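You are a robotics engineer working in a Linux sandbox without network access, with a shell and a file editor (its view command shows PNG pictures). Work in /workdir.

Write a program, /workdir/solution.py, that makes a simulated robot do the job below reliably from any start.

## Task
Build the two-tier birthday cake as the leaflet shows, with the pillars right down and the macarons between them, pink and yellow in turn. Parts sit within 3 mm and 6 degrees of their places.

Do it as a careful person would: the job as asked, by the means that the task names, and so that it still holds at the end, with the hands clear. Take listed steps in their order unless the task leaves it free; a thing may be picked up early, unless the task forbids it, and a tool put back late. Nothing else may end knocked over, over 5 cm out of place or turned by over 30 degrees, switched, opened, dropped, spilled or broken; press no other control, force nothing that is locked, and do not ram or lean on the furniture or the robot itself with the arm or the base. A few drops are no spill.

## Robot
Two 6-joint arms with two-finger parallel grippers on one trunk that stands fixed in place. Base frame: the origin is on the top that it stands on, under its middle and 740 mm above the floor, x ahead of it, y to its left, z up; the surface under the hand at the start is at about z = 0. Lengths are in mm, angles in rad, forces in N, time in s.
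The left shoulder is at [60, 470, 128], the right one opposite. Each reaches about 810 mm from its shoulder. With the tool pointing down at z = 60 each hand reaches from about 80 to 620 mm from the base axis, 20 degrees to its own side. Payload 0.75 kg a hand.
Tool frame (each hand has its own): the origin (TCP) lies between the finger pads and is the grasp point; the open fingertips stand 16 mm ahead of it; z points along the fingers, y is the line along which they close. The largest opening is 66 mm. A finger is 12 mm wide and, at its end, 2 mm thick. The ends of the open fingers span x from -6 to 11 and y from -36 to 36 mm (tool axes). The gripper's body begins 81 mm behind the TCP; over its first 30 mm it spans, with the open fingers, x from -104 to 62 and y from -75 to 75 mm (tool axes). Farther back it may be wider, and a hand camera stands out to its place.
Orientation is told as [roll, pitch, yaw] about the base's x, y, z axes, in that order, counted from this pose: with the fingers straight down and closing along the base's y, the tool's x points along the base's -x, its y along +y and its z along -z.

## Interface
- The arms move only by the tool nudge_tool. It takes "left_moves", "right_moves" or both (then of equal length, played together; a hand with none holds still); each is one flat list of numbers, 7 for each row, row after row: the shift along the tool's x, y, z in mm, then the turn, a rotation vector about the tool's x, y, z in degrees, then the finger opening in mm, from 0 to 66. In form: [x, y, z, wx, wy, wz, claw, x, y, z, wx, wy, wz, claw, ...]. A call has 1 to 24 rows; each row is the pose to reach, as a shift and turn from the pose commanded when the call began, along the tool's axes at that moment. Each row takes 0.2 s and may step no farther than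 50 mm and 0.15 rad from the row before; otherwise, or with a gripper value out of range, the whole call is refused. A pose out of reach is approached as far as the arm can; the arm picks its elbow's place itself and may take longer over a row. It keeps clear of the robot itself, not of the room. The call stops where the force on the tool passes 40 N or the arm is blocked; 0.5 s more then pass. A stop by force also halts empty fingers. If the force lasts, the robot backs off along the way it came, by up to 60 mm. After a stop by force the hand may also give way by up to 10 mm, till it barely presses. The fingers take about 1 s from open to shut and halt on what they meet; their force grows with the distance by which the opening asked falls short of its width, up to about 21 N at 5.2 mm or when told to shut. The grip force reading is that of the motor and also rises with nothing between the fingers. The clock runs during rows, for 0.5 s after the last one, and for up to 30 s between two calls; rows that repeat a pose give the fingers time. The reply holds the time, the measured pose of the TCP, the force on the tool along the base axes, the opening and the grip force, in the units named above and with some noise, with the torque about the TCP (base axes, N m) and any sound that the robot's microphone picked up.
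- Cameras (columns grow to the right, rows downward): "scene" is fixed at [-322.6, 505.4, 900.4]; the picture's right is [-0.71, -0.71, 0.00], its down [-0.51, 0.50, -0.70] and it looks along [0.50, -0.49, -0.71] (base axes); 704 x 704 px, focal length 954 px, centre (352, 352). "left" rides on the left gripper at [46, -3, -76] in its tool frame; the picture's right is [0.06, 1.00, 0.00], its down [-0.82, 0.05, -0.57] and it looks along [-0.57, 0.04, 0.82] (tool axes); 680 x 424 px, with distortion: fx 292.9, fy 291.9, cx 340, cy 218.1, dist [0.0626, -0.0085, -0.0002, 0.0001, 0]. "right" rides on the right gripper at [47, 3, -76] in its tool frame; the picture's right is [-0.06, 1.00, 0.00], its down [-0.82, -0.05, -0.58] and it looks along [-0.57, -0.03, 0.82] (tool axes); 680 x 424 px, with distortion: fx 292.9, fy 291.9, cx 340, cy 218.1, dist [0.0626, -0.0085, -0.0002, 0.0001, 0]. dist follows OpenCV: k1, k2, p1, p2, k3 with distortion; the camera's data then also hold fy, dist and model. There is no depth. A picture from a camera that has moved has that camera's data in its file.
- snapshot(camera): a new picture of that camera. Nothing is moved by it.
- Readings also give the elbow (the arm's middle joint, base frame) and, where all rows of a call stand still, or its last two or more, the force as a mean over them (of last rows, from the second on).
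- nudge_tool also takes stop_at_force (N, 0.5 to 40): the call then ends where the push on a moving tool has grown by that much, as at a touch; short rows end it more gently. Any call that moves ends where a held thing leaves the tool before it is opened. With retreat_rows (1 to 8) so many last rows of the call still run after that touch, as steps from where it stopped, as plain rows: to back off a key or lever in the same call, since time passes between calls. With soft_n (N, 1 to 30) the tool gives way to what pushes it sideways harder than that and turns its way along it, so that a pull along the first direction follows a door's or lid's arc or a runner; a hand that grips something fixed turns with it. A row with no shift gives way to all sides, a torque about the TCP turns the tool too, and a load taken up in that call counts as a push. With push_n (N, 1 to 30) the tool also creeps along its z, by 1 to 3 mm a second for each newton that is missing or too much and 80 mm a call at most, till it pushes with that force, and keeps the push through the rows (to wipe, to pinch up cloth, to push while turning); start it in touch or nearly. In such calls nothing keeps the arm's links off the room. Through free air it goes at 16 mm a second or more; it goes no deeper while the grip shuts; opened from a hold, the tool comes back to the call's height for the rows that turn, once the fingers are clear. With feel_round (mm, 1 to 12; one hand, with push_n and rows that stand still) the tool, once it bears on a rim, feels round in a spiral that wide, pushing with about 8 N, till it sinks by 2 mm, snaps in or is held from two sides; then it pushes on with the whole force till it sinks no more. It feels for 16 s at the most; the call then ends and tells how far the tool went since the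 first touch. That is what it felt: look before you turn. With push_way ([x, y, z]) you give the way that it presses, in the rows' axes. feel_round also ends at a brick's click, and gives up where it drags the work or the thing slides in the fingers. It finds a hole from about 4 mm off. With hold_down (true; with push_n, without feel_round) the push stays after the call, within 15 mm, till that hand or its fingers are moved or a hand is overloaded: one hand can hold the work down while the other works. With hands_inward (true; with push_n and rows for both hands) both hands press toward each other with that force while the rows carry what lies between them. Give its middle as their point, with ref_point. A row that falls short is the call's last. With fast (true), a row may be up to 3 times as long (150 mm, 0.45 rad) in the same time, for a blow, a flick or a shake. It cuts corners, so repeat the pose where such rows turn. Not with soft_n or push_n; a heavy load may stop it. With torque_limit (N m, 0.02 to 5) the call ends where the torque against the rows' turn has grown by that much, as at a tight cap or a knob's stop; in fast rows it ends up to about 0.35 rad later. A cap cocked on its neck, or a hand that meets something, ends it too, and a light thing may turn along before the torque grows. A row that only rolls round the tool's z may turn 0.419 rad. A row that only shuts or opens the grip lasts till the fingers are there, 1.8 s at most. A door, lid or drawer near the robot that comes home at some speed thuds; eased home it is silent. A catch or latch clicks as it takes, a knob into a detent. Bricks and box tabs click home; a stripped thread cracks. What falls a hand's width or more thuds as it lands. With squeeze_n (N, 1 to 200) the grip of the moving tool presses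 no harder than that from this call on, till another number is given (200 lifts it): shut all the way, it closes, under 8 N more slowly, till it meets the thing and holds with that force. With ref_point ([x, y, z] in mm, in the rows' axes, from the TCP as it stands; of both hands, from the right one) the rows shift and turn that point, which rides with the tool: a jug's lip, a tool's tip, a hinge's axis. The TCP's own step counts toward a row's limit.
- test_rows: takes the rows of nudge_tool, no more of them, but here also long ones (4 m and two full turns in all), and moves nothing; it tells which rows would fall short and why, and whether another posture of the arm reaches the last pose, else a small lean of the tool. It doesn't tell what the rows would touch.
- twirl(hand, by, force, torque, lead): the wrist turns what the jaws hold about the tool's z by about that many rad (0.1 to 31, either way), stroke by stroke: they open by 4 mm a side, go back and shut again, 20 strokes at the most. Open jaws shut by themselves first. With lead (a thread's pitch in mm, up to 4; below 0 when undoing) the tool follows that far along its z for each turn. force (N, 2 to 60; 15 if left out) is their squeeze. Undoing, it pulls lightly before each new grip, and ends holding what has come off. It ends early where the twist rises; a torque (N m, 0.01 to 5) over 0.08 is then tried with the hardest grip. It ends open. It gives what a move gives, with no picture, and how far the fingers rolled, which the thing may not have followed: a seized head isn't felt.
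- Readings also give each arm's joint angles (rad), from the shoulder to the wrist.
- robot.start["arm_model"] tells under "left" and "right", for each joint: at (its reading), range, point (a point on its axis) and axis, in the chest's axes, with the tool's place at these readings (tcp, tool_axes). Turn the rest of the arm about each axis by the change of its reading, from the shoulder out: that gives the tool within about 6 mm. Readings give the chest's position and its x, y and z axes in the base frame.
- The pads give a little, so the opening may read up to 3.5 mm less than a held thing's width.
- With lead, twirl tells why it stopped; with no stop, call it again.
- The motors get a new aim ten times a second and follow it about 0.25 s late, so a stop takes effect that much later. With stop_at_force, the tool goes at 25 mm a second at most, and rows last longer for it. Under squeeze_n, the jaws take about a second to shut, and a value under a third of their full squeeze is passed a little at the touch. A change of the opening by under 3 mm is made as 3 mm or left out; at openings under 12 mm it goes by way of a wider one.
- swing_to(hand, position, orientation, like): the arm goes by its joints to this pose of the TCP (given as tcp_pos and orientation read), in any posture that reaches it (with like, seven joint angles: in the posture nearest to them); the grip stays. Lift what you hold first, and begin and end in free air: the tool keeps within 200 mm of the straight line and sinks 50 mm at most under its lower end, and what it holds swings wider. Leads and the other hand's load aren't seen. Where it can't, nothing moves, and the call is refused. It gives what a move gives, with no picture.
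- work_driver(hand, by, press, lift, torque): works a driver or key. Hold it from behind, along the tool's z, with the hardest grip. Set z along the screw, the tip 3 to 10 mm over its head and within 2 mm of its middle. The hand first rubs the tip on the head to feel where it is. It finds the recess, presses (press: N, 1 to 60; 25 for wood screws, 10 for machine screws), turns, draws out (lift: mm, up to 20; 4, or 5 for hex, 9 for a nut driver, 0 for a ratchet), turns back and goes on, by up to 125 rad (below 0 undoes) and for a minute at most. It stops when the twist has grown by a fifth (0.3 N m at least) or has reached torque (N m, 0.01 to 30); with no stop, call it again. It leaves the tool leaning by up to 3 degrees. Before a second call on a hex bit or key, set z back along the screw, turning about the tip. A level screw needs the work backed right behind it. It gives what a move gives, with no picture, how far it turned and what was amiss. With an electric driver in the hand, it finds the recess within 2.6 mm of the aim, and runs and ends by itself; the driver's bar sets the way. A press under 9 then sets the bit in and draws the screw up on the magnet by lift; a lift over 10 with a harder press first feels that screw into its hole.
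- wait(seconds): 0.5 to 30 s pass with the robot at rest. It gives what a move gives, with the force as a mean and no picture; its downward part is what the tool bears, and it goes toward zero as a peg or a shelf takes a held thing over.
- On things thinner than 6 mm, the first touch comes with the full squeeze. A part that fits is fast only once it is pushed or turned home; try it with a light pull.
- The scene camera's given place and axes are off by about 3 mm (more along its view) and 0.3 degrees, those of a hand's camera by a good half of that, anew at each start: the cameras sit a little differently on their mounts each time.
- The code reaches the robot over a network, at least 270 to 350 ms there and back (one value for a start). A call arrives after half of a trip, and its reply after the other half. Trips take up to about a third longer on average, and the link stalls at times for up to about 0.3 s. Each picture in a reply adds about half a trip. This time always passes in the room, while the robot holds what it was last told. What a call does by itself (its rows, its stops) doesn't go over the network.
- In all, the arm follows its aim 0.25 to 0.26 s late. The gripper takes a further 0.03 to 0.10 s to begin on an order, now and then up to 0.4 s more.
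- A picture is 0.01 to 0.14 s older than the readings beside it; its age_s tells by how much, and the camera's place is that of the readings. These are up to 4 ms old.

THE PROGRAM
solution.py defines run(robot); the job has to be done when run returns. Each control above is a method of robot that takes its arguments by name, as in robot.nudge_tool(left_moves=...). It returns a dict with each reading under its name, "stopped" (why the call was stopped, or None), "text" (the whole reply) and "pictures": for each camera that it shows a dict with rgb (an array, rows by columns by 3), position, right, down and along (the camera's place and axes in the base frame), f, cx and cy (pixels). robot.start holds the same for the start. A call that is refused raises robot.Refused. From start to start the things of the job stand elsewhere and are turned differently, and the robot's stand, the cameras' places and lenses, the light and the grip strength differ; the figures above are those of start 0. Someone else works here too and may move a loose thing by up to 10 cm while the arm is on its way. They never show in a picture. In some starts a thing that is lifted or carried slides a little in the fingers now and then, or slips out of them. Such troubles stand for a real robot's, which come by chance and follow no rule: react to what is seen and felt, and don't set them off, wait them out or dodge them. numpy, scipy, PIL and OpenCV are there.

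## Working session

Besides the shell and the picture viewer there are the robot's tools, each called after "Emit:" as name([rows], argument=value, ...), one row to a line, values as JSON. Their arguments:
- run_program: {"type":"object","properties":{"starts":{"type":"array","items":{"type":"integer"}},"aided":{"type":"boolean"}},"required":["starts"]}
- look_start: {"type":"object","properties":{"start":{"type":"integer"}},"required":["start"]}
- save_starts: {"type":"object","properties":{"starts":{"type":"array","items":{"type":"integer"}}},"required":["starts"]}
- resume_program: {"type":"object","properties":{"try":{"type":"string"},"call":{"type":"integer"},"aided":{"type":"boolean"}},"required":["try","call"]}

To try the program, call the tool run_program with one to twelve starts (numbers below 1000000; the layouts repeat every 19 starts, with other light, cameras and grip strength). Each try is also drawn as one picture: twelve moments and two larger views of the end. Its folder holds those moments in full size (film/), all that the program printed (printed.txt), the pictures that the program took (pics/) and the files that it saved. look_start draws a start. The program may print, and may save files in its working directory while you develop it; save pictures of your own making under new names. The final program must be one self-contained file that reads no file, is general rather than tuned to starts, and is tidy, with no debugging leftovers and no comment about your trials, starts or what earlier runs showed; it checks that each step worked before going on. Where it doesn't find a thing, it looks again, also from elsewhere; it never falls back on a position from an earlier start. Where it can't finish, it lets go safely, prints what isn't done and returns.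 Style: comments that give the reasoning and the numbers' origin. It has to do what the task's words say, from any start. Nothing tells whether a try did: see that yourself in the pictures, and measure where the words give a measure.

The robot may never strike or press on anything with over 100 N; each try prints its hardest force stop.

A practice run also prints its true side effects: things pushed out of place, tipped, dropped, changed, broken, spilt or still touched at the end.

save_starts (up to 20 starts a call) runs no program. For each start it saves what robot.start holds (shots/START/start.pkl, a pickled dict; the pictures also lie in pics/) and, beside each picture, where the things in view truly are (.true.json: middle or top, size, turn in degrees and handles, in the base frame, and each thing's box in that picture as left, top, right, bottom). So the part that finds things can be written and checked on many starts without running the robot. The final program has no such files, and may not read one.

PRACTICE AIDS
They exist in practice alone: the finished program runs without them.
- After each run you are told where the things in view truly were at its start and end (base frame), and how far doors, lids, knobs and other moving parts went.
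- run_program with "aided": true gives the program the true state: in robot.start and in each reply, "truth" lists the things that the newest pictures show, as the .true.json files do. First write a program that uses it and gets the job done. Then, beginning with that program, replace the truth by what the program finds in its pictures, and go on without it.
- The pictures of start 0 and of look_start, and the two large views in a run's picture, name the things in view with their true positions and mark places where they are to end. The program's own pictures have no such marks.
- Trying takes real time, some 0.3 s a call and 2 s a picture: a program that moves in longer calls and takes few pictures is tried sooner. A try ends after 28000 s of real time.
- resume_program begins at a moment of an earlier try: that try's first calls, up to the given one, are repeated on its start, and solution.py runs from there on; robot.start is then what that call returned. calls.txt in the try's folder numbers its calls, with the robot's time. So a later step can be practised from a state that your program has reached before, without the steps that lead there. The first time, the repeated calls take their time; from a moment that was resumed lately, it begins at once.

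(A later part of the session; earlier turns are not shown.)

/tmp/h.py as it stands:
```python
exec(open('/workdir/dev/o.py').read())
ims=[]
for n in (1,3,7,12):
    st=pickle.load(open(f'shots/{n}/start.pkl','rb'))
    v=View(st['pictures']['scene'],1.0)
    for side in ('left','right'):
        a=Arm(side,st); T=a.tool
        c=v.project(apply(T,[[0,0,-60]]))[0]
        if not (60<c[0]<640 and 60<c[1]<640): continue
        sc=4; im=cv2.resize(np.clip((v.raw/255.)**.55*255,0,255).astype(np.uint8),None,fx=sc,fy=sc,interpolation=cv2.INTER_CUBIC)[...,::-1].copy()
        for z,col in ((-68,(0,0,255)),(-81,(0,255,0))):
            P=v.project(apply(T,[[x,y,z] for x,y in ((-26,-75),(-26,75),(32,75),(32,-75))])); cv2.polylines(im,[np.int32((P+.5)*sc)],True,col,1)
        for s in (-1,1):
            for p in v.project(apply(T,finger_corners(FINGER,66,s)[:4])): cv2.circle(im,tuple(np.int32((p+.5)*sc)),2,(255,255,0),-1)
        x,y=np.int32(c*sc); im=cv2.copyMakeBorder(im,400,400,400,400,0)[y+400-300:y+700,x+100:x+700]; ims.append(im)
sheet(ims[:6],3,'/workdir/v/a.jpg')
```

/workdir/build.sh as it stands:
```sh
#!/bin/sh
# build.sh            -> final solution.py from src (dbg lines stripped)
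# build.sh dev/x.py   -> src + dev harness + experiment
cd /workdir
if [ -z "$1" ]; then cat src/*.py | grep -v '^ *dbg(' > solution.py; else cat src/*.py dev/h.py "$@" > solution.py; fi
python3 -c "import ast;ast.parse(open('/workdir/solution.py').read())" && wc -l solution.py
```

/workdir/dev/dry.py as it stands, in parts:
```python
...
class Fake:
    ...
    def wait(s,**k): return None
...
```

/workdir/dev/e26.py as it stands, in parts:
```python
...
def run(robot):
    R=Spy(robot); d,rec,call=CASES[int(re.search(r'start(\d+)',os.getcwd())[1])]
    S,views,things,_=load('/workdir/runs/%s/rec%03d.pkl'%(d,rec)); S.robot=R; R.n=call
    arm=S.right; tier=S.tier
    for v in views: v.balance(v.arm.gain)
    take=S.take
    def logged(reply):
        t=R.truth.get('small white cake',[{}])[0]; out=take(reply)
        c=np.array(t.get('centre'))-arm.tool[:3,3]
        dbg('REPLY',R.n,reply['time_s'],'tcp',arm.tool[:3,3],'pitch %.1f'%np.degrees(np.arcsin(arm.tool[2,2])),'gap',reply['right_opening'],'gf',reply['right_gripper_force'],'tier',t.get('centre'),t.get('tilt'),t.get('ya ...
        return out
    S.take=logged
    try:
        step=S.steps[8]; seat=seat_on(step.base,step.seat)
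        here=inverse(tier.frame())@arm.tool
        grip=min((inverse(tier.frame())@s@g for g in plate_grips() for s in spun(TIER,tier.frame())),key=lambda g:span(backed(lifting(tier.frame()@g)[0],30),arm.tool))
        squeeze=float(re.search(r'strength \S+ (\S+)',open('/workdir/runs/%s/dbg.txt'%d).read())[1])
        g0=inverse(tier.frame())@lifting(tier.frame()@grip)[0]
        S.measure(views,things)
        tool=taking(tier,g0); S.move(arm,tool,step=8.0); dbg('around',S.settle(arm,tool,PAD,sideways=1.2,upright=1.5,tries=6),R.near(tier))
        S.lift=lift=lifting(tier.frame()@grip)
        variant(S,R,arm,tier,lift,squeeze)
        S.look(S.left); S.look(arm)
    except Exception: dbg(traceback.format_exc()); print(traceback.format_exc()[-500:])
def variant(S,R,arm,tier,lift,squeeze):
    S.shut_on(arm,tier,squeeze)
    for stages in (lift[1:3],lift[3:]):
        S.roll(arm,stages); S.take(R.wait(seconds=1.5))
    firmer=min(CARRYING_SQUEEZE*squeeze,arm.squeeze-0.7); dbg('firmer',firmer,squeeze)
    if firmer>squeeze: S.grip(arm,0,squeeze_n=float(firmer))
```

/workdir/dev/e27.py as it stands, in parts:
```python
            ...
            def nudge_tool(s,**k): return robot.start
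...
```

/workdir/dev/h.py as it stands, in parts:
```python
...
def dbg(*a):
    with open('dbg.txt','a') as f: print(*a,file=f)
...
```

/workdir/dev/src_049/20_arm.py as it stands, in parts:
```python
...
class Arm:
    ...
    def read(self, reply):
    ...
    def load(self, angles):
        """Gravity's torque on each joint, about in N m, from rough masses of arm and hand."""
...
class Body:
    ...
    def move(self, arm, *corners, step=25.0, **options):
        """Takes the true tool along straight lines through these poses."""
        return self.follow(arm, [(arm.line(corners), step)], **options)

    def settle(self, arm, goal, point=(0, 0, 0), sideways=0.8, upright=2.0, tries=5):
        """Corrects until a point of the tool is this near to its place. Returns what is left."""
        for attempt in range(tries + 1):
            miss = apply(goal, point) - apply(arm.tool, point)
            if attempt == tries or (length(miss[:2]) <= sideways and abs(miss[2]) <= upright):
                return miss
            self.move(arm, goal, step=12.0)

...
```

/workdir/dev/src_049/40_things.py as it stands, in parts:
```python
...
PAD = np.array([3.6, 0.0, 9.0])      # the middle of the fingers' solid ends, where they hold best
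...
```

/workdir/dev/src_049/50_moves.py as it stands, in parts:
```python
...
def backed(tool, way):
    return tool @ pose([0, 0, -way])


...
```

```bash
cd /workdir; for d in runs/05[123]_*; do echo $d; grep -v "MOVED\|TEXT" $d/dbg.txt | cut -c1-220; done
```

```text
runs/051_start100
      fit001 top tier 0.85
REPLY 330 657.7 tcp [ 273.49 -314.9    57.9 ] pitch -19.9 gap 9.2 gf 18.6 tier [277.0, -247.0, 72.0] 3 -94.0 [144.0, 144.0, 54.0] rel 68.0 14.1 None
around [-0.13 -1.55  1.1 ] TRUE [277.0, -247.0, 72.0] tilt 3 yaw -94.0 est-true [-2.8  0.3  1. ]
REPLY 330 657.7 tcp [ 273.49 -314.9    57.9 ] pitch -19.9 gap 9.2 gf 18.6 tier [277.0, -247.0, 72.0] 3 -94.0 [144.0, 144.0, 54.0] rel 68.0 14.1 None
REPLY 333 661.6 tcp [ 272.74 -316.5    69.44] pitch -13.6 gap 7.0 gf 6.7 tier [276.0, -251.0, 81.0] 2 -93.0 [144.0, 144.0, 54.0] rel 65.6 11.6 None
REPLY 334 664.0 tcp [ 272.95 -316.73   69.56] pitch -13.3 gap 7.5 gf 4.9 tier [276.0, -251.0, 82.0] 2 -93.0 [144.0, 144.0, 54.0] rel 65.8 12.4 None
REPLY 335 669.7 tcp [ 273.28 -316.2    98.73] pitch -0.5 gap 7.5 gf 4.5 tier [276.0, -254.0, 124.0] 15 -93.0 [144.0, 144.0, 54.0] rel 62.3 25.3 None
REPLY 336 672.0 tcp [ 273.57 -316.28   98.83] pitch -0.5 gap 7.5 gf 5.0 tier [277.0, -254.0, 125.0] 15 -93.0 [144.0, 144.0, 54.0] rel 62.4 26.2 None
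firmer 4.3 4.454545454545455
runs/052_start95
      fit001 top tier 0.80
REPLY 316 641.8 tcp [ 229.55 -268.95   57.88] pitch -19.8 gap 10.8 gf 3.4 tier [298.0, -273.0, 70.0] 2 -106.0 [144.0, 144.0, 54.0] rel 68.6 12.1 None
around [-0.6  -0.75  1.09] TRUE [298.0, -273.0, 70.0] tilt 2 yaw -106.0 est-true [ 0.5 -1.6  3. ]
REPLY 316 641.8 tcp [ 229.55 -268.95   57.88] pitch -19.8 gap 10.8 gf 3.4 tier [298.0, -273.0, 70.0] 2 -106.0 [144.0, 144.0, 54.0] rel 68.6 12.1 None
REPLY 319 645.8 tcp [ 228.6  -270.25   69.85] pitch -13.8 gap 6.2 gf 13.5 tier [295.0, -271.0, 78.0] 1 -103.0 [144.0, 144.0, 54.0] rel 66.4 8.2 None
REPLY 320 648.2 tcp [ 228.47 -268.85   70.76] pitch -13.4 gap 6.7 gf 6.4 tier [295.0, -270.0, 77.0] 2 -103.0 [144.0, 144.0, 54.0] rel 66.5 6.2 None
REPLY 321 654.0 tcp [ 229.07 -270.06   97.85] pitch -0.4 gap 8.6 gf 7.2 tier [296.0, -272.0, 109.0] 1 -104.0 [144.0, 144.0, 54.0] rel 67.0 11.2 None
REPLY 322 656.4 tcp [ 228.96 -269.76   97.94] pitch -0.3 gap 8.6 gf 6.6 tier [296.0, -272.0, 109.0] 1 -104.0 [144.0, 144.0, 54.0] rel 67.1 11.1 None
firmer 5.757098462133743 5.094777400118357
REPLY 323 657.5 tcp [ 228.96 -269.66   97.94] pitch -0.3 gap 8.6 gf 7.1 tier [296.0, -272.0, 109.0] 1 -104.0 [144.0, 144.0, 54.0] rel 67.1 11.1 None
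runs/053_start96
      fit001 top tier 0.89
REPLY 349 708.7 tcp [ 369.13 -254.89   58.41] pitch -20.0 gap 10.9 gf 10.4 tier [357.0, -193.0, 70.0] 2 -103.0 [144.0, 144.0, 54.0] rel 63.1 11.6 None
around [-0.34 -0.5   0.64] TRUE [357.0, -193.0, 70.0] tilt 2 yaw -103.0 est-true [4.1 6.9 3. ]
REPLY 349 708.7 tcp [ 369.13 -254.89   58.41] pitch -20.0 gap 10.9 gf 10.4 tier [357.0, -193.0, 70.0] 2 -103.0 [144.0, 144.0, 54.0] rel 63.1 11.6 None
REPLY 352 712.8 tcp [ 367.96 -256.38   67.72] pitch -14.0 gap 7.3 gf 12.5 tier [355.0, -196.0, 75.0] 3 -103.0 [144.0, 144.0, 54.0] rel 61.8 7.3 None
REPLY 353 715.1 tcp [ 368.27 -256.43   68.11] pitch -13.8 gap 7.3 gf 11.4 tier [356.0, -197.0, 74.0] 4 -102.0 [144.0, 144.0, 54.0] rel 60.7 5.9 None
REPLY 354 718.6 tcp [ 368.41 -255.35   79.93] pitch -7.1 gap 7.3 gf 12.0 tier [356.0, -197.0, 92.0] 2 -103.0 [144.0, 144.0, 54.0] rel 59.7 12.1 None
REPLY 355 721.9 tcp [ 368.3  -255.41   96.37] pitch -0.7 gap 7.6 gf 13.0 tier [356.0, -199.0, 112.0] 5 -103.0 [144.0, 144.0, 54.0] rel 57.7 15.6 None
REPLY 356 724.3 tcp [ 368.49 -255.51   96.48] pitch -0.7 gap 7.6 gf 12.5 tier [357.0, -199.0, 112.0] 5 -103.0 [144.0, 144.0, 54.0] rel 57.7 15.5 None
firmer 5.129931438774167 4.539762335198379
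REPLY 357 725.4 tcp [ 368.59 -255.51   96.48] pitch -0.7 gap 7.6 gf 12.7 tier [357.0, -199.0, 112.0] 5 -103.0 [144.0, 144.0, 54.0] rel 57.7 15.5 None
```

```bash
cd /workdir; for d in runs/048_*; do echo $d; grep -h "grip sq\|pause gap\|strength\|around\|TRIAL" $d/dbg.txt | grep -v "sq 200" | awk '/TRIAL/{printf "\n%s: ",$2} /strength/{printf "S%s ",$2} /around/{match($0,/\[[^]]*\]/); printf "%s ",substr($0,RSTART,RLENGTH)} /grip sq/{n++; printf "(%s %s %s) ",$3,$5,$7} /pause/{printf "P(%s %s) ",$3,$5}' | cut -c1-150; echo; done; ls dev/e*.py | tr '\n' ' '; ls -d runs/* | sed 's/_.*//; s#runs/##' | uniq -c | awk '{printf "%s:%s ",$2,$1}'
```

```text
runs/048_start59

plain: S22.5 [ 0.55 -0.19  0.59] (4.62 12.0 2.7) P(10.8 3.3) P(12.2 6.9) (5.22 12.2 7.0) 
sag: S16.1 [-0.2   0.59 -0.55] (5.46 10.3 3.3) P(9.7 6.2) P(10.6 7.3) (6.17 10.6 6.8) (5.06 11.4 6.8) (4.81 11.4 6.7) (4.57 11.4 6.2) (4.32 11.4 7.0) 
early: S25.5 [-0.2  -0.15 -0.49] (4.34 9.7 0.4) (4.90 7.0 13.3) P(7.0 12.9) P(7.0 13.2) (4.90 7.0 13.2) 

runs/048_start62

plain: S17.4 [-0.73 -0.1  -0.4 ] (5.25 10.7 7.0) P(9.9 5.6) P(10.9 7.4) (5.94 10.9 7.9) 
sag: S17.6 [-0.56  0.36 -1.07] (5.22 11.1 5.2) P(10.0 2.8) P(11.8 7.1) (5.90 11.8 6.9) (4.84 11.8 7.7) (4.60 11.8 7.2) (4.37 12.0 7.5) (4.13 12.0 7.0)
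early: S17.7 [-0.38 -0.51  0.07] (5.21 9.2 9.1) (5.89 6.8 6.4) P(6.9 6.8) P(7.6 7.0) (5.89 7.6 6.6) 

runs/048_start76

plain: S25.5 [-0.41 -1.1  -0.84] (4.34 12.0 2.9) P(10.3 3.8) P(13.3 6.4) (4.90 13.3 6.4) 
sag: S26.4 [ 0.77 -0.19  0.41] (4.26 12.0 2.8) P(10.1 4.2) P(12.9 6.0) (4.82 12.9 6.6) (3.95 12.9 6.6) (3.76 16.7 8.4) (4.82 21.5 4.6) 
early: S26.0 [ 0.45 -0.22 -0.25] (4.30 12.2 3.9) (4.86 11.0 2.9) P(11.0 2.7) P(13.7 7.5) (4.86 13.7 7.3) 

runs/048_start78

plain: S18.7 [ 0.57 -0.24  0.69] (5.07 10.8 15.4) P(10.0 4.7) P(12.7 6.7) (5.73 12.7 6.2) 
sag: S19.5 [ 0.2   0.17 -0.19] (4.96 11.1 14.7) P(10.0 4.8) P(12.4 6.9) (5.61 12.4 7.0) (4.60 13.0 6.7) (4.37 13.8 6.4) (4.15 15.7 7.2) (5.61 21.3 5.7
early: S18.0 [-0.55  0.06  0.35] (5.17 10.3 5.0) (5.84 10.0 4.7) P(10.0 4.4) P(11.1 7.8) (5.84 11.3 7.2) 

runs/048_start83

plain: S22.7 [0.09 0.3  0.47] (4.60 11.1 3.4) P(10.5 3.4) P(12.7 6.1) (5.20 12.7 6.5) 
sag: S25.7 [ 0.26  0.21 -0.27] (4.32 12.0 3.1) P(10.1 5.0) P(13.3 5.6) (4.88 13.3 7.1) (4.01 13.3 7.5) (3.81 19.8 8.2) (4.88 21.7 5.4) 
early: S26.0 [-0.14 -0.11 -0.29] (4.30 11.8 2.2) (4.86 6.5 11.6) P(6.2 6.1) P(10.5 6.8) (4.86 10.5 7.0) 

runs/048_start86

plain: S23.7 [ 0.26  0.15 -0.08] (4.50 12.1 3.5) P(11.0 2.6) P(13.6 6.6) (5.09 13.6 6.8) 
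sag: S25.0 [0.7  0.42 0.13] (4.38 11.9 2.4) P(10.6 3.2) P(13.9 6.8) (4.95 13.9 6.2) (4.06 13.9 6.3) (3.86 18.7 10.0) (3.66 0.0 25.9) (3.47 0.0 25.9) (
early: 

runs/048_start88

plain: S22.3 [0.24 0.02 0.92] (4.64 12.0 3.4) P(9.7 4.4) P(10.4 7.1) (5.24 10.4 6.8) 
sag: S25.5 [-0.67 -0.17 -1.09] (4.34 9.3 2.7) P(9.5 3.3) P(10.4 6.7) (4.90 10.4 6.7) (4.02 11.2 5.9) (3.82 11.2 6.2) (3.63 11.2 6.6) (3.43 12.0 5.4) (
early: 

runs/048_start94

plain: S16.2 [-0.26  0.55  0.82] (5.44 11.5 3.3) P(9.6 7.0) P(10.0 7.9) (6.15 10.0 7.9) 
sag: S15.6 [-0.71  0.58 -0.72] (5.55 11.5 4.6) P(9.6 5.4) P(12.2 7.2) (6.27 12.2 6.9) (5.14 14.8 7.0) (6.27 21.1 5.5) 
early: S16.5 [ 0.45 -0.39  0.01] (5.39 11.1 4.6) (6.10 9.6 4.7) P(9.6 4.7) P(10.7 7.4) (6.10 10.7 6.9) 

dev/e1.py dev/e10.py dev/e11.py dev/e12.py dev/e2.py dev/e20.py dev/e21.py dev/e22.py dev/e23.py dev/e24.py dev/e25.py dev/e26.py dev/e27.py dev/e3.py dev/e4.py dev/e5.py dev/e6.py dev/e7.py dev/e8.py dev/e9.py 002:1 003:1 004:1 005:2 006:1 007:1 008:1 009:1 010:1 011:1 012:1 013:1 014:1 015:1 016:1 017:1 018:1 019:1 020:1 021:1 022:1 023:1 024:1 025:4 026:3 027:4 028:4 029:6 030:12 031:8 032:6 033:10 034:1 035:12 036:1 037:1 038:1 039:8 040:6 041:12 042:1 043:1 044:1 045:1 046:1 047:10 048:8 049:12 050:1 051:1 052:1 053:1 
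```

```bash
cd /workdir; grep -v "MOVED\|TEXT" runs/029_*/dbg.txt | head -60 | cut -c1-230; python3 - <<'E'
import json,glob
T=json.load(open(glob.glob('/workdir/shots/*/pics/*scene*.true.json')[0]))
for t in (T if isinstance(T,list) else T.get('things',T)):
    if 'small' in str(t)[:200]: print(t)
E
```

```text
runs/029_start1/dbg.txt:table left [143.77 138.86 120.83] 658
runs/029_start1/dbg.txt:table right [125.19 119.35 100.46] 802
runs/029_start1/dbg.txt:      fit001 fingers 0.59
runs/029_start1/dbg.txt:      fit002 fingers 0.63
runs/029_start1/dbg.txt:cake [303.96  62.98  -0.  ] [299.0, 59.0, 35.0] 0.929342492639843
runs/029_start1/dbg.txt:CAL call 32
runs/029_start1/dbg.txt:--- 1 17.25 9.25 27 5 0
runs/029_start1/dbg.txt:      fit003 top tier 0.88
runs/029_start1/dbg.txt:      fit004 top tier 0.87
runs/029_start1/dbg.txt:shut     t 79.1 gap 11.6 gf 4.3 squash 0.035 (0.83) tip r 52.6 z 4.2 dip 20.2 [357.0, -192.0, 70.0] tilt 0.5 Fz -0.2 
runs/029_start1/dbg.txt:up       t 88.8 gap 13.3 gf 6.8 squash 0.165 (0.84) tip r 51.3 z 9.5 dip 0.9 [354.0, -195.0, 96.0] tilt 8.5 Fz -1.9 
runs/029_start1/dbg.txt:down     t 99.9 gap 10.4 gf 3.3 squash 0.129 (0.83) tip r 50.3 z 6.4 dip 13.2 [360.0, -189.0, 73.0] tilt 7.4 Fz -2.1 
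runs/029_start1/dbg.txt:off      t 109.4 gap 26.6 gf 0.1 squash 0.005 (0.87) tip r 110.5 z 28.1 dip 19.9 [358.0, -198.0, 69.0] tilt 0.1 Fz -1.3 
runs/029_start1/dbg.txt:--- 1 17.25 9.25 27 5 0
runs/029_start1/dbg.txt:      fit005 top tier 0.88
runs/029_start1/dbg.txt:      fit006 top tier 0.88
runs/029_start1/dbg.txt:shut     t 122.2 gap 11.6 gf 5.3 squash 0.040 (0.84) tip r 53.0 z 3.9 dip 20.4 [358.0, -198.0, 70.0] tilt 0.4 Fz 1.2 
runs/029_start1/dbg.txt:up       t 132.2 gap 17.3 gf 6.3 squash 0.164 (0.81) tip r 54.8 z 11.1 dip 0.6 [358.0, -198.0, 84.0] tilt 20.2 Fz -1.3 
runs/029_start1/dbg.txt:down     t 143.3 gap 10.9 gf 4.3 squash 0.119 (0.85) tip r 53.3 z 7.5 dip 13.0 [360.0, -190.0, 73.0] tilt 7.9 Fz -2.8 
runs/029_start1/dbg.txt:off      t 152.8 gap 27.1 gf 0.0 squash 0.002 (0.86) tip r 113.9 z 26.5 dip 20.1 [357.0, -199.0, 69.0] tilt 0.0 Fz -1.4 
runs/029_start1/dbg.txt:--- 1 17.25 9.25 27 5 0
runs/029_start1/dbg.txt:      fit007 top tier 0.90
runs/029_start1/dbg.txt:      fit008 top tier 0.86
runs/029_start1/dbg.txt:shut     t 165.7 gap 11.6 gf 3.9 squash 0.032 (0.85) tip r 52.9 z 4.2 dip 20.1 [358.0, -199.0, 70.0] tilt 0.1 Fz 1.0 
runs/029_start1/dbg.txt:up       t 175.5 gap 10.3 gf 8.3 squash 0.188 (0.83) tip r 50.2 z 9.3 dip 0.7 [357.0, -201.0, 108.0] tilt 0.6 Fz -2.7 
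runs/029_start1/dbg.txt:down     t 186.7 gap 9.6 gf 6.8 squash 0.161 (0.86) tip r 50.5 z 7.3 dip 13.1 [361.0, -197.0, 73.0] tilt 7.5 Fz -3.8 
runs/029_start1/dbg.txt:off      t 196.3 gap 26.6 gf 0.0 squash -0.002 (0.86) tip r 113.7 z 28.4 dip 19.9 [360.0, -202.0, 69.0] tilt 0.1 Fz -0.7 
runs/029_start1/dbg.txt:--- 1 17.25 9.25 27 5 0
runs/029_start1/dbg.txt:      fit009 top tier 0.88
runs/029_start1/dbg.txt:      fit010 top tier 0.86
runs/029_start1/dbg.txt:shut     t 209.1 gap 11.3 gf 4.4 squash 0.033 (0.85) tip r 51.2 z 4.4 dip 20.0 [360.0, -203.0, 70.0] tilt -0.3 Fz -0.6 
runs/029_start1/dbg.txt:up       t 218.8 gap 9.5 gf 9.6 squash 0.218 (0.84) tip r 48.3 z 8.5 dip 0.6 [359.0, -207.0, 108.0] tilt 0.0 Fz -2.4 
runs/029_start1/dbg.txt:down     t 229.8 gap 8.7 gf 8.4 squash 0.176 (0.83) tip r 47.8 z 7.1 dip 13.2 [361.0, -202.0, 73.0] tilt 7.3 Fz -3.3 
runs/029_start1/dbg.txt:off      t 239.3 gap 26.7 gf 0.1 squash 0.028 (0.85) tip r 117.3 z 17.0 dip 19.8 [363.0, -200.0, 72.0] tilt 3.9 Fz -1.3 
runs/029_start12/dbg.txt:table left [120.42 111.52  97.34] 825
runs/029_start12/dbg.txt:table right [124.16 112.91  99.32] 681
runs/029_start12/dbg.txt:      fit001 fingers 0.61
runs/029_start12/dbg.txt:      fit002 fingers 0.62
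runs/029_start12/dbg.txt:cake [323.94 -48.51  -0.  ] [316.0, -49.0, 35.0] 0.9513406156901688
runs/029_start12/dbg.txt:CAL call 34
runs/029_start12/dbg.txt:--- 1 17.25 9.25 27 5 0
runs/029_start12/dbg.txt:      fit003 top tier 0.86
runs/029_start12/dbg.txt:      fit004 top tier 0.85
runs/029_start12/dbg.txt:shut     t 80.6 gap 11.1 gf 10.8 squash 0.089 (0.82) tip r 51.0 z 3.1 dip 19.8 [391.0, -313.0, 71.0] tilt -0.1 Fz 0.0 
runs/029_start12/dbg.txt:up       t 90.0 gap 10.8 gf 7.3 squash 0.190 (0.81) tip r 49.0 z 8.5 dip 0.7 [392.0, -316.0, 107.0] tilt 1.5 Fz -1.0 
runs/029_start12/dbg.txt:down     t 100.9 gap 9.8 gf 4.7 squash 0.153 (0.84) tip r 49.6 z 6.3 dip 12.7 [389.0, -311.0, 73.0] tilt 6.8 Fz -3.5 
runs/029_start12/dbg.txt:off      t 109.8 gap 26.7 gf 0.0 squash 0.019 (0.84) tip r 117.7 z 27.7 dip 19.7 [389.0, -312.0, 69.0] tilt 0.1 Fz -0.7 
runs/029_start12/dbg.txt:--- 1 17.25 9.25 27 5 0
runs/029_start12/dbg.txt:      fit005 top tier 0.86
runs/029_start12/dbg.txt:      fit006 top tier 0.85
runs/029_start12/dbg.txt:shut     t 122.0 gap 10.6 gf 11.0 squash 0.100 (0.82) tip r 51.8 z 3.1 dip 19.8 [390.0, -313.0, 72.0] tilt -0.3 Fz 0.3 
runs/029_start12/dbg.txt:up       t 131.3 gap 10.4 gf 7.3 squash 0.191 (0.83) tip r 49.8 z 7.4 dip 0.6 [390.0, -315.0, 107.0] tilt 0.9 Fz -1.7 
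runs/029_start12/dbg.txt:down     t 142.2 gap 9.5 gf 4.2 squash 0.139 (0.83) tip r 50.3 z 6.1 dip 13.0 [387.0, -311.0, 73.0] tilt 7.2 Fz -3.1 
runs/029_start12/dbg.txt:off      t 151.3 gap 26.5 gf 0.1 squash 0.019 (0.83) tip r 119.3 z 26.5 dip 19.8 [388.0, -310.0, 69.0] tilt 0.1 Fz -0.6 
runs/029_start12/dbg.txt:--- 1 17.25 9.25 27 5 0
runs/029_start12/dbg.txt:      fit007 top tier 0.86
runs/029_start12/dbg.txt:      fit008 top tier 0.87
runs/029_start12/dbg.txt:shut     t 163.4 gap 11.3 gf 2.8 squash 0.060 (0.83) tip r 53.4 z 2.1 dip 20.0 [388.0, -310.0, 70.0] tilt -0.2 Fz 0.3 
runs/029_start12/dbg.txt:up       t 173.3 gap 10.2 gf 7.3 squash 0.195 (0.81) tip r 50.1 z 7.2 dip 0.5 [390.0, -314.0, 108.0] tilt 0.5 Fz -1.4 
runs/029_start12/dbg.txt:down     t 184.2 gap 9.4 gf 4.6 squash 0.145 (0.83) tip r 50.1 z 5.7 dip 13.0 [387.0, -309.0, 73.0] tilt 7.3 Fz -2.9 
{'name': 'small white cake', 'centre': [315.0, -212.0, 69.0], 'size': [144.0, 144.0, 54.0], 'yaw': -92.0, 'tilt': 0, 'foot_top_z': [42.0, 96.0], 'box': [347, 212, 449, 297]}
```

```bash
cd /workdir; cat dev/e12.py | head -70; for d in runs/028_*; do echo $d; grep -v "MOVED\|TEXT\|fit0\|table\|^cake\|CAL" $d/dbg.txt | head -22 | cut -c1-150; done
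```

```text
OUT=[(100,250,0,0.0),(300,220,-15,0.05),(330,150,-165,0.05),(250,230,-90,0.1),(260,460,-90,0.1)]
def run(robot):
    R=Spy(robot); S=Handler(R); D={}
    try:
        for a in S.arms: S.anchor(a)
        for a in S.arms: S.rest(a)
        D['scene']=[R.snapshot(camera='scene')['pictures']['scene']]; D['views']=[]
        for arm in S.arms:
            s=np.sign(arm.shoulder[1])
            for x,y,yaw,lean in OUT:
                S.travel(arm,pose([x,s*y,315],tool_axes(s*np.radians(yaw),lean))); D['views'].append(S.look(arm))
            S.rest(arm)
        D['scene'].append(R.snapshot(camera='scene')['pictures']['scene'])
        D['rest']=[a.angles for a in S.arms]; D['t']=R.t
        keep=list(S.things); from_truth(S,R.truth); D['close']=[]
        for arm in S.arms:
            toward = bearing(S.cake.place - arm.shoulder)
            for swing, tilt in ((0, 0.8), (-1.2, 0.6), (1.2, 0.6), (0, 0.3), (0.6, 0.5), (-0.6, 1.0)):
                wanted = heading(toward + swing) * np.sin(tilt) - UP * np.cos(tilt)
                angles = S.post(arm, S.cake.place + UP * (CAKE_TOP + 5), lambda sight: 12 * sight @ wanted, (230, 280))
                if angles is not None:
                    S.travel(arm, angles); D['close'].append(S.look(arm))
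    except Exception: dbg(traceback.format_exc()[-900:])
    for v in D['views']+D.get('close',[]): v.rgb=None
    D['S']=S; D['truth']=R.truth; D['start']={k:v for k,v in robot.start.items()}; dump(D,'sv.pkl')
runs/028_start12
--- 1 18.5 7.75 27 10.5 0
at       t 78.8 gap 27.0 gf 0.1 squash 0.007 (0.83) tip r 53.0 z 1.1 dip 20.3 [390.0, -312.0, 69.0] tilt 0.1 Fz 0.7 
shut     t 80.7 gap 11.3 gf 4.3 squash 0.055 (0.82) tip r 51.8 z 2.7 dip 20.2 [390.0, -313.0, 70.0] tilt -0.3 Fz 2.3 
up       t 84.1 gap 10.8 gf 2.9 squash 0.079 (0.82) tip r 51.0 z 5.1 dip 14.9 [391.0, -313.0, 72.0] tilt 5.1 Fz 0.3 stopped in row 11 (right hand): th
up       t 92.4 gap 11.3 gf 7.2 squash 0.207 (0.82) tip r 50.1 z 8.5 dip 0.7 [390.0, -312.0, 102.0] tilt 4.3 Fz -2.0 
wait     t 108.8 gap 11.3 gf 7.9 squash 0.206 (0.83) tip r 50.1 z 8.7 dip 0.6 [391.0, -313.0, 102.0] tilt 4.2 Fz -2.5 
down     t 113.5 gap 10.6 gf 1.0 squash 0.216 (0.84) tip r 50.4 z 7.4 dip 10.6 [389.0, -310.0, 72.0] tilt 6.7 Fz -0.8 stopped in row 14 (right hand): 
off      t 123.3 gap 26.7 gf 0.1 squash 0.211 (0.86) tip r 118.2 z 23.2 dip 19.9 [389.0, -311.0, 68.0] tilt 0.1 Fz -0.6 
runs/028_start13
--- 1 18.5 7.75 27 10.5 0
at       t 84.0 gap 26.9 gf 0.0 squash -0.002 (0.84) tip r 53.3 z 1.2 dip 20.1 [381.0, -314.0, 69.0] tilt 0.2 Fz 1.0 
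shut     t 86.0 gap 10.9 gf 11.9 squash 0.096 (0.78) tip r 49.5 z 4.0 dip 19.8 [381.0, -315.0, 72.0] tilt -0.4 Fz 2.8 
up       t 87.7 gap 10.1 gf 0.6 squash 0.069 (0.81) tip r 49.4 z 3.7 dip 19.8 [381.0, -315.0, 72.0] tilt -0.7 Fz -0.1 stopped in row 1 (right hand): t
up       t 97.2 gap 12.1 gf 7.6 squash 0.231 (0.80) tip r 49.2 z 11.0 dip 0.9 [382.0, -313.0, 98.0] tilt 9.2 Fz -2.1 
wait     t 113.8 gap 12.1 gf 7.4 squash 0.228 (0.81) tip r 49.3 z 11.6 dip 0.8 [383.0, -314.0, 98.0] tilt 9.0 Fz -2.2 
down     t 118.0 gap 7.0 gf 20.7 squash 0.250 (0.77) tip r 49.3 z 11.4 dip 9.8 [377.0, -306.0, 75.0] tilt 6.7 Fz -1.5 stopped in row 12 (right hand): 
off      t 128.4 gap 26.5 gf 0.0 squash 0.189 (0.81) tip r 118.3 z 18.9 dip 19.5 [375.0, -306.0, 73.0] tilt 2.1 Fz -1.2 
runs/028_start7
--- 1 18.5 7.75 27 10.5 0
at       t 77.6 gap 27.0 gf 0.1 squash 0.003 (0.82) tip r 52.4 z 1.6 dip 20.0 [329.0, -174.0, 69.0] tilt -0.1 Fz 0.6 
shut     t 79.5 gap 11.4 gf 3.6 squash 0.062 (0.82) tip r 51.0 z 3.1 dip 19.7 [329.0, -174.0, 69.0] tilt -0.3 Fz 1.2 
up       t 88.8 gap 12.4 gf 6.4 squash 0.185 (0.85) tip r 51.6 z 7.3 dip 0.6 [329.0, -174.0, 99.0] tilt 7.2 Fz -1.0 
wait     t 105.2 gap 12.4 gf 6.6 squash 0.196 (0.85) tip r 51.5 z 6.8 dip 0.5 [332.0, -174.0, 100.0] tilt 7.4 Fz -1.8 
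down     t 110.4 gap 10.6 gf 1.6 squash 0.096 (0.82) tip r 49.5 z 6.0 dip 13.0 [327.0, -172.0, 72.0] tilt 5.2 Fz -2.6 
off      t 119.5 gap 26.8 gf 0.0 squash 0.006 (0.83) tip r 117.0 z 26.7 dip 19.8 [327.0, -173.0, 69.0] tilt -0.1 Fz -1.2 
--- 1 18.5 7.75 27 9.5 0
at       t 129.1 gap 26.8 gf 0.1 squash 0.004 (0.81) tip r 53.9 z 1.7 dip 20.0 [327.0, -173.0, 69.0] tilt -0.0 Fz 1.8 
shut     t 131.1 gap 10.4 gf 13.9 squash 0.101 (0.81) tip r 50.8 z 4.2 dip 19.8 [329.0, -173.0, 71.0] tilt -1.0 Fz 2.6 
up       t 132.4 gap 10.0 gf 0.0 squash 0.157 (0.66) tip r 49.3 z 4.3 dip 19.9 [329.0, -174.0, 71.0] tilt -0.6 Fz 1.0 stopped in row 1 (right hand): t
up       t 141.0 gap 12.0 gf 10.2 squash 0.279 (0.76) tip r 50.0 z 13.7 dip 1.9 [325.0, -170.0, 92.0] tilt 10.9 Fz -2.2 stopped in row 15 (right hand)
up       t 143.7 gap 11.6 gf 9.0 squash 0.275 (0.76) tip r 50.7 z 12.9 dip 0.6 [325.0, -170.0, 95.0] tilt 10.5 Fz -1.6 
wait     t 160.0 gap 11.6 gf 9.1 squash 0.274 (0.75) tip r 50.8 z 12.3 dip 0.5 [327.0, -170.0, 95.0] tilt 10.6 Fz -2.4 
down     t 164.6 gap 9.6 gf 2.7 squash 0.170 (0.77) tip r 50.4 z 12.0 dip 10.6 [324.0, -167.0, 75.0] tilt 6.3 Fz -1.4 stopped in row 14 (right hand): 
off      t 174.5 gap 26.8 gf 0.0 squash 0.131 (0.75) tip r 113.2 z 25.6 dip 19.6 [326.0, -173.0, 71.0] tilt -1.0 Fz -1.8 
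runs/028_start8
--- 1 18.5 7.75 27 10.5 0
at       t 83.9 gap 27.1 gf 0.0 squash 0.001 (0.80) tip r 52.1 z 1.1 dip 20.0 [329.0, -261.0, 69.0] tilt 0.2 Fz 0.8 
shut     t 86.0 gap 11.0 gf 2.7 squash 0.078 (0.73) tip r 50.6 z 2.8 dip 20.0 [329.0, -262.0, 70.0] tilt -1.3 Fz 2.3 
up       t 87.7 gap 10.6 gf 1.2 squash 0.054 (0.74) tip r 49.7 z 4.1 dip 19.6 [329.0, -261.0, 70.0] tilt 0.2 Fz 1.0 stopped in row 1 (right hand): the
up       t 97.3 gap 11.9 gf 8.1 squash 0.244 (0.80) tip r 51.7 z 9.6 dip 0.6 [330.0, -261.0, 98.0] tilt 7.4 Fz -1.3 
wait     t 113.9 gap 11.9 gf 7.9 squash 0.238 (0.80) tip r 51.7 z 10.3 dip 0.2 [332.0, -261.0, 99.0] tilt 7.2 Fz -2.8 
down     t 118.6 gap 11.0 gf 0.5 squash 0.211 (0.76) tip r 50.8 z 9.3 dip 10.3 [326.0, -259.0, 73.0] tilt 7.4 Fz -1.2 stopped in row 13 (right hand): 
off      t 128.6 gap 26.8 gf 0.0 squash 0.204 (0.81) tip r 116.3 z 26.8 dip 19.9 [326.0, -261.0, 68.0] tilt 0.1 Fz -2.3 
```

```bash
cd /workdir
python3 - <<'E'
s=open('dev/e26.py').read()
s=s[:s.index('def variant')]
s=s.replace("    S.take=logged\n","")
s+='''
def variant(S,R,arm,tier,lift,squeeze):
    def rd(o): return '%.2f:(%.1f %.1f)'%(o['time_s']-t0,o['right_opening'],o['right_gripper_force'])
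    def rows(n,op): return [v for k in range(n) for v in (0.05*((k+1)%2 if k<n-1 else 0)+0.0,0.,0.,0.,0.,0.01*(k%2),op)]
    def cycle(tag,n,sq,start=27,op=0,waits=3):
        nonlocal t0
        o=R.nudge_tool(right_moves=[0.]*6+[start],squeeze_n=200); t0=o['time_s']
        mv=[v for k in range(n) for v in (0.,0.,0.,0.,0.,0.3*(k==n-1)*sign[0],op)]; sign[0]*=-1
        if n>1:
            for k in range(n-1): mv[7*k+5]=0.3*(k+1)/n*-sign[0]
        L=[rd(R.nudge_tool(right_moves=mv,squeeze_n=sq))]+[rd(R.wait(seconds=0.5)) for _ in range(waits)]
        t=R.truth.get('small white cake',[{}])[0]
        dbg(tag,'n',n,'sq',sq,'from',start,'to',op,' '.join(L),t.get('centre'),t.get('tilt'))
    t0=0; sign=[1]
    here=arm.tool
    S.move(arm,backed(here,50),step=10)
    for sq in (4.9,1.0,2.5):
        for n in (1,2,3,4,6,8): cycle('AIR',n,sq,waits=2)
    R.nudge_tool(right_moves=[0.]*6+[27.])
    S.move(arm,here,step=8); dbg(S.settle(arm,here,PAD,sideways=1.2,upright=1.0,tries=6))
    for sq in (1.0,2.5,4.9):
        for n in (1,2,3,4,5,6,7,8): cycle('TIER',n,sq)
    for n in (1,1,2,2,3,3): cycle('TIER',n,4.9,start=16)
    for op in (9.,8.,6.):
        for n in (1,3,5): cycle('TIER',n,4.9,op=op)
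    R.nudge_tool(right_moves=[0.]*6+[27.])
'''
open('dev/e28.py','w').write(s)
E
./build.sh dev/e28.py
```

```text
2345 solution.py
```

Emit:
resume_program(try="049_start95", call=316, aided=true)

```text
start 95: the program ran to its end; ended at 1064 s after 278 calls; force stops 0; side effects: none; picture: runs/054_start95/film.png
truly, at the start (base frame, mm): large blue cake middle [265.0, -46.0, 35.0], turned -90.0 degrees; white cake pillar middle [96.0, 230.0, 59.0], turned -125.0 degrees; white cake pillar middle [70.0, 193.0, 59.0], turned -125.0 degrees; white cake pillar middle [44.0, 156.0, 59.0], turned -125.0 degrees; pink macaron middle [67.0, -107.0, 11.0], turned -16.0 degrees; yellow macaron middle [204.0, -205.0, 11.0], turned -86.0 degrees; pink macaron middle [261.0, -478.0, 11.0], turned -76.0 degrees; yellow macaron middle [214.0, -386.0, 11.0], turned 76.0 degrees; small white cake middle [299.0, -274.0, 69.0], turned -106.0 degrees; red candle middle [327.0, 275.0, 45.0], turned -64.0 degrees; red candle middle [345.0, 239.0, 45.0], turned -64.0 degrees; red candle middle [380.0, 167.0, 45.0], turned -64.0 degrees; red candle middle [398.0, 131.0, 45.0], turned -64.0 degrees; gold star topper middle [211.0, 407.0, 6.0], turned 178.0 degrees; steel riser ring middle [299.0, -274.0, 25.0], turned -106.0 degrees; cake leaflet middle [552.0, -142.0, 133.0], turned -93.0 degrees
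truly, at the end (base frame, mm): large blue cake middle [265.0, -46.0, 35.0], turned -90.0 degrees; white cake pillar middle [304.0, -86.0, 67.0], turned -45.0 degrees; white cake pillar middle [225.0, -86.0, 67.0], turned -62.0 degrees; white cake pillar middle [304.0, -6.0, 67.0], turned -45.0 degrees; white cake pillar middle [225.0, -7.0, 67.0], turned -30.0 degrees; pink macaron middle [265.0, -118.0, 81.0], turned -106.0 degrees; yellow macaron middle [336.0, -47.0, 81.0], turned 94.0 degrees; pink macaron middle [266.0, 26.0, 81.0], turned -77.0 degrees; yellow macaron middle [194.0, -46.0, 81.0], turned -179.0 degrees; small white cake middle [299.0, -270.0, 69.0], turned -102.0 degrees; red candle middle [327.0, 275.0, 45.0], turned -64.0 degrees; red candle middle [345.0, 239.0, 45.0], turned -64.0 degrees; red candle middle [380.0, 167.0, 45.0], turned -64.0 degrees; red candle middle [398.0, 131.0, 45.0], turned -64.0 degrees; gold star topper middle [211.0, 407.0, 6.0], turned 178.0 degrees; steel riser ring middle [299.0, -273.0, 25.0], turned -106.0 degrees
```

```bash
cd /workdir; for d in runs/054_*; do echo $d; grep -v "MOVED\|TEXT" $d/dbg.txt | cut -c1-220; done
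```

```text
runs/054_start95
      fit001 top tier 0.80
around [ 0.3  -1.05  1.31] TRUE [299.0, -274.0, 69.0] tilt 0 yaw -106.0 est-true [-0.5 -0.6  4. ]
AIR n 1 sq 4.9 from 27 to 0 1.60:(8.9 0.1) 3.00:(0.0 0.1) 4.50:(0.0 0.0) [299.0, -274.0, 69.0] 0
AIR n 2 sq 4.9 from 27 to 0 1.30:(13.9 0.0) 2.70:(0.0 4.6) 4.00:(0.0 5.3) [299.0, -274.0, 69.0] 0
AIR n 3 sq 4.9 from 27 to 0 1.40:(11.5 0.0) 2.80:(0.0 5.8) 4.20:(0.0 5.4) [299.0, -274.0, 69.0] 0
AIR n 4 sq 4.9 from 27 to 0 1.70:(7.0 0.1) 3.00:(0.0 4.7) 4.50:(0.0 4.5) [299.0, -274.0, 69.0] 0
AIR n 6 sq 4.9 from 27 to 0 3.50:(0.0 5.7) 4.90:(0.0 4.7) 6.30:(0.0 4.8) [299.0, -274.0, 69.0] 0
AIR n 8 sq 4.9 from 27 to 0 4.00:(0.0 2.1) 5.40:(0.0 2.4) 6.80:(0.0 1.7) [299.0, -274.0, 69.0] 0
AIR n 1 sq 1.0 from 27 to 0 1.10:(17.0 0.0) 2.40:(0.0 4.8) 3.80:(0.0 4.7) [299.0, -274.0, 69.0] 0
AIR n 2 sq 1.0 from 27 to 0 1.30:(13.9 0.0) 2.60:(0.0 5.1) 4.00:(0.0 5.2) [299.0, -274.0, 69.0] 0
AIR n 3 sq 1.0 from 27 to 0 1.40:(12.7 0.0) 2.80:(0.0 5.3) 4.20:(0.0 4.7) [299.0, -274.0, 69.0] 0
AIR n 4 sq 1.0 from 27 to 0 1.70:(6.5 0.1) 3.10:(0.0 4.7) 4.50:(0.0 4.7) [299.0, -274.0, 69.0] 0
AIR n 6 sq 1.0 from 27 to 0 3.50:(0.0 4.2) 4.90:(0.0 5.0) 6.40:(0.0 5.0) [299.0, -274.0, 69.0] 0
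AIR n 8 sq 1.0 from 27 to 0 3.90:(0.0 5.3) 5.30:(0.0 5.1) 6.60:(0.0 5.2) [299.0, -274.0, 69.0] 0
AIR n 1 sq 2.5 from 27 to 0 1.60:(11.0 0.1) 3.00:(0.0 4.8) 4.40:(0.0 4.9) [299.0, -274.0, 69.0] 0
AIR n 2 sq 2.5 from 27 to 0 1.40:(13.9 0.1) 2.70:(0.0 4.8) 4.10:(0.0 5.2) [299.0, -274.0, 69.0] 0
AIR n 3 sq 2.5 from 27 to 0 1.40:(12.0 0.1) 2.80:(0.0 4.7) 4.20:(0.0 5.0) [299.0, -274.0, 69.0] 0
AIR n 4 sq 2.5 from 27 to 0 1.70:(6.0 0.1) 3.10:(0.0 4.7) 4.50:(0.0 5.2) [299.0, -274.0, 69.0] 0
AIR n 6 sq 2.5 from 27 to 0 3.50:(0.0 5.0) 4.90:(0.0 4.6) 6.30:(0.0 5.2) [299.0, -274.0, 69.0] 0
AIR n 8 sq 2.5 from 27 to 0 3.90:(0.0 4.9) 5.30:(0.0 4.9) 6.60:(0.0 5.4) [299.0, -274.0, 69.0] 0
[0.   0.18 0.32]
TIER n 1 sq 1.0 from 27 to 0 1.70:(12.2 2.3) 3.10:(11.5 1.3) 4.50:(11.5 0.8) 5.80:(11.5 1.1) [299.0, -274.0, 69.0] 0
TIER n 2 sq 1.0 from 27 to 0 1.30:(14.9 0.0) 2.70:(12.0 1.8) 4.10:(12.0 1.7) 5.50:(12.0 1.6) [299.0, -273.0, 69.0] 0
TIER n 3 sq 1.0 from 27 to 0 1.50:(12.2 3.2) 2.90:(11.8 2.5) 4.40:(11.5 1.5) 5.80:(11.5 0.6) [299.0, -273.0, 69.0] 0
TIER n 4 sq 1.0 from 27 to 0 1.70:(12.0 3.8) 3.00:(11.3 2.1) 4.50:(11.3 1.2) 5.90:(11.3 2.5) [299.0, -273.0, 69.0] 0
TIER n 5 sq 1.0 from 27 to 0 2.50:(11.5 1.7) 3.80:(11.3 1.7) 5.20:(11.3 1.3) 6.50:(11.3 1.0) [299.0, -272.0, 70.0] 0
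TIER n 6 sq 1.0 from 27 to 0 3.10:(11.8 1.5) 4.60:(12.0 2.0) 5.90:(11.8 1.3) 7.30:(11.8 1.4) [299.0, -272.0, 69.0] 0
TIER n 7 sq 1.0 from 27 to 0 3.40:(11.5 1.8) 4.80:(11.5 1.4) 6.20:(11.3 1.7) 7.50:(11.3 1.3) [299.0, -272.0, 69.0] 0
TIER n 8 sq 1.0 from 27 to 0 3.50:(12.0 1.1) 4.90:(12.0 0.8) 6.30:(11.8 0.9) 7.60:(11.8 0.9) [299.0, -272.0, 69.0] 0
TIER n 1 sq 2.5 from 27 to 0 1.10:(16.8 0.1) 2.40:(11.8 2.3) 3.80:(11.5 2.1) 5.20:(9.8 7.7) [299.0, -271.0, 70.0] 2
TIER n 2 sq 2.5 from 27 to 0 1.30:(15.4 0.0) 2.70:(12.2 2.0) 4.10:(12.2 2.3) 5.40:(12.2 2.3) [300.0, -272.0, 69.0] 0
TIER n 3 sq 2.5 from 27 to 0 1.70:(12.2 2.3) 3.10:(10.8 6.8) 4.50:(10.3 2.5) 5.80:(10.6 3.0) [299.0, -272.0, 69.0] 0
TIER n 4 sq 2.5 from 27 to 0 1.70:(12.0 3.7) 3.10:(11.3 1.8) 4.50:(11.3 1.8) 5.90:(11.3 2.1) [299.0, -272.0, 70.0] 0
TIER n 5 sq 2.5 from 27 to 0 2.00:(12.2 1.9) 3.40:(12.2 2.1) 4.70:(12.2 2.4) 6.10:(12.2 1.9) [299.0, -272.0, 69.0] 0
TIER n 6 sq 2.5 from 27 to 0 3.10:(12.2 2.6) 4.50:(12.2 2.1) 6.00:(12.2 2.9) 7.40:(12.2 2.1) [300.0, -272.0, 69.0] 0
TIER n 7 sq 2.5 from 27 to 0 3.50:(12.0 2.1) 4.80:(11.5 1.2) 6.20:(11.5 2.0) 7.60:(11.5 1.0) [299.0, -272.0, 69.0] 0
TIER n 8 sq 2.5 from 27 to 0 4.30:(9.4 8.3) 5.70:(9.6 3.7) 7.10:(9.6 3.5) 8.40:(9.6 4.6) [299.0, -272.0, 70.0] 1
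TIER n 1 sq 4.9 from 27 to 0 1.10:(17.8 0.1) 2.50:(10.1 5.2) 3.80:(9.6 4.8) 5.20:(9.6 4.6) [299.0, -272.0, 70.0] 1
TIER n 2 sq 4.9 from 27 to 0 1.30:(14.4 0.1) 2.70:(9.6 3.2) 4.00:(9.8 4.0) 5.40:(9.8 4.2) [299.0, -272.0, 70.0] 1
TIER n 3 sq 4.9 from 27 to 0 1.80:(11.3 8.7) 3.20:(9.6 4.9) 4.50:(9.6 4.0) 6.00:(9.6 4.3) [299.0, -271.0, 70.0] 1
TIER n 4 sq 4.9 from 27 to 0 1.70:(11.5 8.4) 3.00:(10.3 3.2) 4.60:(10.3 3.4) 6.00:(10.1 5.0) [300.0, -272.0, 70.0] 0
TIER n 5 sq 4.9 from 27 to 0 2.10:(10.3 15.3) 3.40:(10.1 2.8) 4.80:(10.1 2.8) 6.10:(10.1 2.4) [299.0, -272.0, 70.0] 1
TIER n 6 sq 4.9 from 27 to 0 3.20:(10.1 3.4) 4.70:(10.1 2.8) 6.20:(10.1 2.8) 7.50:(10.1 3.1) [299.0, -271.0, 70.0] 1
TIER n 7 sq 4.9 from 27 to 0 3.50:(10.1 3.4) 4.90:(10.1 2.5) 6.20:(10.1 3.5) 7.60:(10.1 3.1) [300.0, -271.0, 70.0] 1
TIER n 8 sq 4.9 from 27 to 0 3.70:(10.1 3.3) 5.10:(10.1 3.0) 6.40:(10.1 2.7) 7.80:(10.1 2.5) [299.0, -271.0, 69.0] 1
TIER n 1 sq 4.9 from 16 to 0 1.60:(10.6 2.9) 3.00:(9.8 4.0) 4.40:(9.8 3.0) 5.80:(9.8 3.5) [299.0, -271.0, 70.0] 2
TIER n 1 sq 4.9 from 16 to 0 1.10:(11.5 3.7) 2.40:(9.4 8.0) 3.80:(9.1 4.7) 5.20:(9.1 5.7) [299.0, -271.0, 71.0] 3
TIER n 2 sq 4.9 from 16 to 0 1.70:(10.3 3.4) 3.10:(9.8 3.2) 4.50:(9.6 2.8) 6.00:(9.6 3.2) [299.0, -271.0, 70.0] 2
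TIER n 2 sq 4.9 from 16 to 0 1.30:(10.6 13.7) 2.70:(9.8 2.8) 4.10:(9.8 2.8) 5.40:(9.8 2.3) [299.0, -271.0, 70.0] 1
TIER n 3 sq 4.9 from 16 to 0 2.00:(10.1 3.1) 3.40:(9.8 4.5) 4.80:(9.6 3.8) 6.20:(9.6 3.8) [299.0, -270.0, 70.0] 2
TIER n 3 sq 4.9 from 16 to 0 2.00:(9.8 2.7) 3.30:(9.8 3.0) 4.70:(9.8 2.7) 6.10:(9.8 2.9) [299.0, -270.0, 70.0] 2
TIER n 1 sq 4.9 from 27 to 9.0 1.60:(11.8 2.2) 2.90:(9.8 2.9) 4.40:(9.8 3.5) 5.80:(9.8 3.3) [299.0, -270.0, 70.0] 2
TIER n 3 sq 4.9 from 27 to 9.0 1.40:(11.8 1.7) 2.80:(9.8 3.3) 4.10:(9.6 3.2) 5.50:(9.6 3.9) [299.0, -270.0, 70.0] 1
TIER n 5 sq 4.9 from 27 to 9.0 2.10:(10.3 15.8) 3.60:(9.8 3.0) 5.00:(9.8 3.0) 6.40:(9.8 2.9) [299.0, -270.0, 70.0] 1
TIER n 1 sq 4.9 from 27 to 8.0 1.60:(11.8 2.0) 2.90:(9.8 3.1) 4.20:(9.6 3.2) 5.70:(9.6 3.0) [299.0, -270.0, 70.0] 2
TIER n 3 sq 4.9 from 27 to 8.0 1.50:(11.8 2.3) 2.80:(9.8 3.1) 4.30:(9.6 3.4) 5.70:(9.6 3.8) [299.0, -270.0, 70.0] 2
TIER n 5 sq 4.9 from 27 to 8.0 2.30:(10.1 4.2) 3.60:(9.8 3.2) 4.90:(9.8 2.9) 6.40:(9.8 3.5) [299.0, -269.0, 70.0] 2
TIER n 1 sq 4.9 from 27 to 6.0 1.60:(11.5 7.9) 3.00:(10.1 2.9) 4.30:(9.6 3.6) 5.80:(9.6 3.9) [299.0, -270.0, 70.0] 2
TIER n 3 sq 4.9 from 27 to 6.0 1.40:(15.6 0.1) 2.80:(10.1 3.8) 4.20:(9.8 4.1) 5.60:(9.8 3.4) [299.0, -270.0, 70.0] 1
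TIER n 5 sq 4.9 from 27 to 6.0 1.90:(11.0 8.1) 3.30:(9.4 4.4) 4.70:(9.4 3.8) 6.10:(9.4 4.2) [299.0, -270.0, 70.0] 2
```

```bash
cd /workdir
python3 - <<'E'
s=open('dev/e28.py').read()
a=s.index("    here=arm.tool\n    S.move(arm,backed(here,50)")
s=s[:a]+'''    here=arm.tool
    dbg(S.settle(arm,here,PAD,sideways=1.2,upright=1.0,tries=6))
    def still(op,sq): return rd(R.nudge_tool(right_moves=[0.]*6+[op],squeeze_n=sq))
    for rep in range(3):
        o=R.nudge_tool(right_moves=[0.]*6+[27.],squeeze_n=200); t0=o['time_s']
        dbg('STEPS',' '.join('%s>%s'%(sq,still(0.,sq)) for sq in (1.,1.,1.5,2.,2.,2.5,2.5,3.,3.,3.5,3.5,4.,4.,4.5,4.5,5.,5.,5.5,5.5)))
    for sq in (200,7):
        for op in (13.,12.,11.5,11.,10.5):
            for n in (1,3,4,5): cycle('POS',n,sq,op=op,waits=2)
    for op in (12.,11.5,11.,10.5):
      for sq in (200,7):
        o=R.nudge_tool(right_moves=[0.]*6+[27.],squeeze_n=200); t0=o['time_s']
        dbg('SWITCH',op,sq,still(0.,1.),still(0.,1.),'|',still(op,sq),still(op,sq),still(op,sq),still(op,sq))
    R.nudge_tool(right_moves=[0.]*6+[27.])
'''
open('dev/e29.py','w').write(s)
E
./build.sh dev/e29.py
```

```text
2347 solution.py
```

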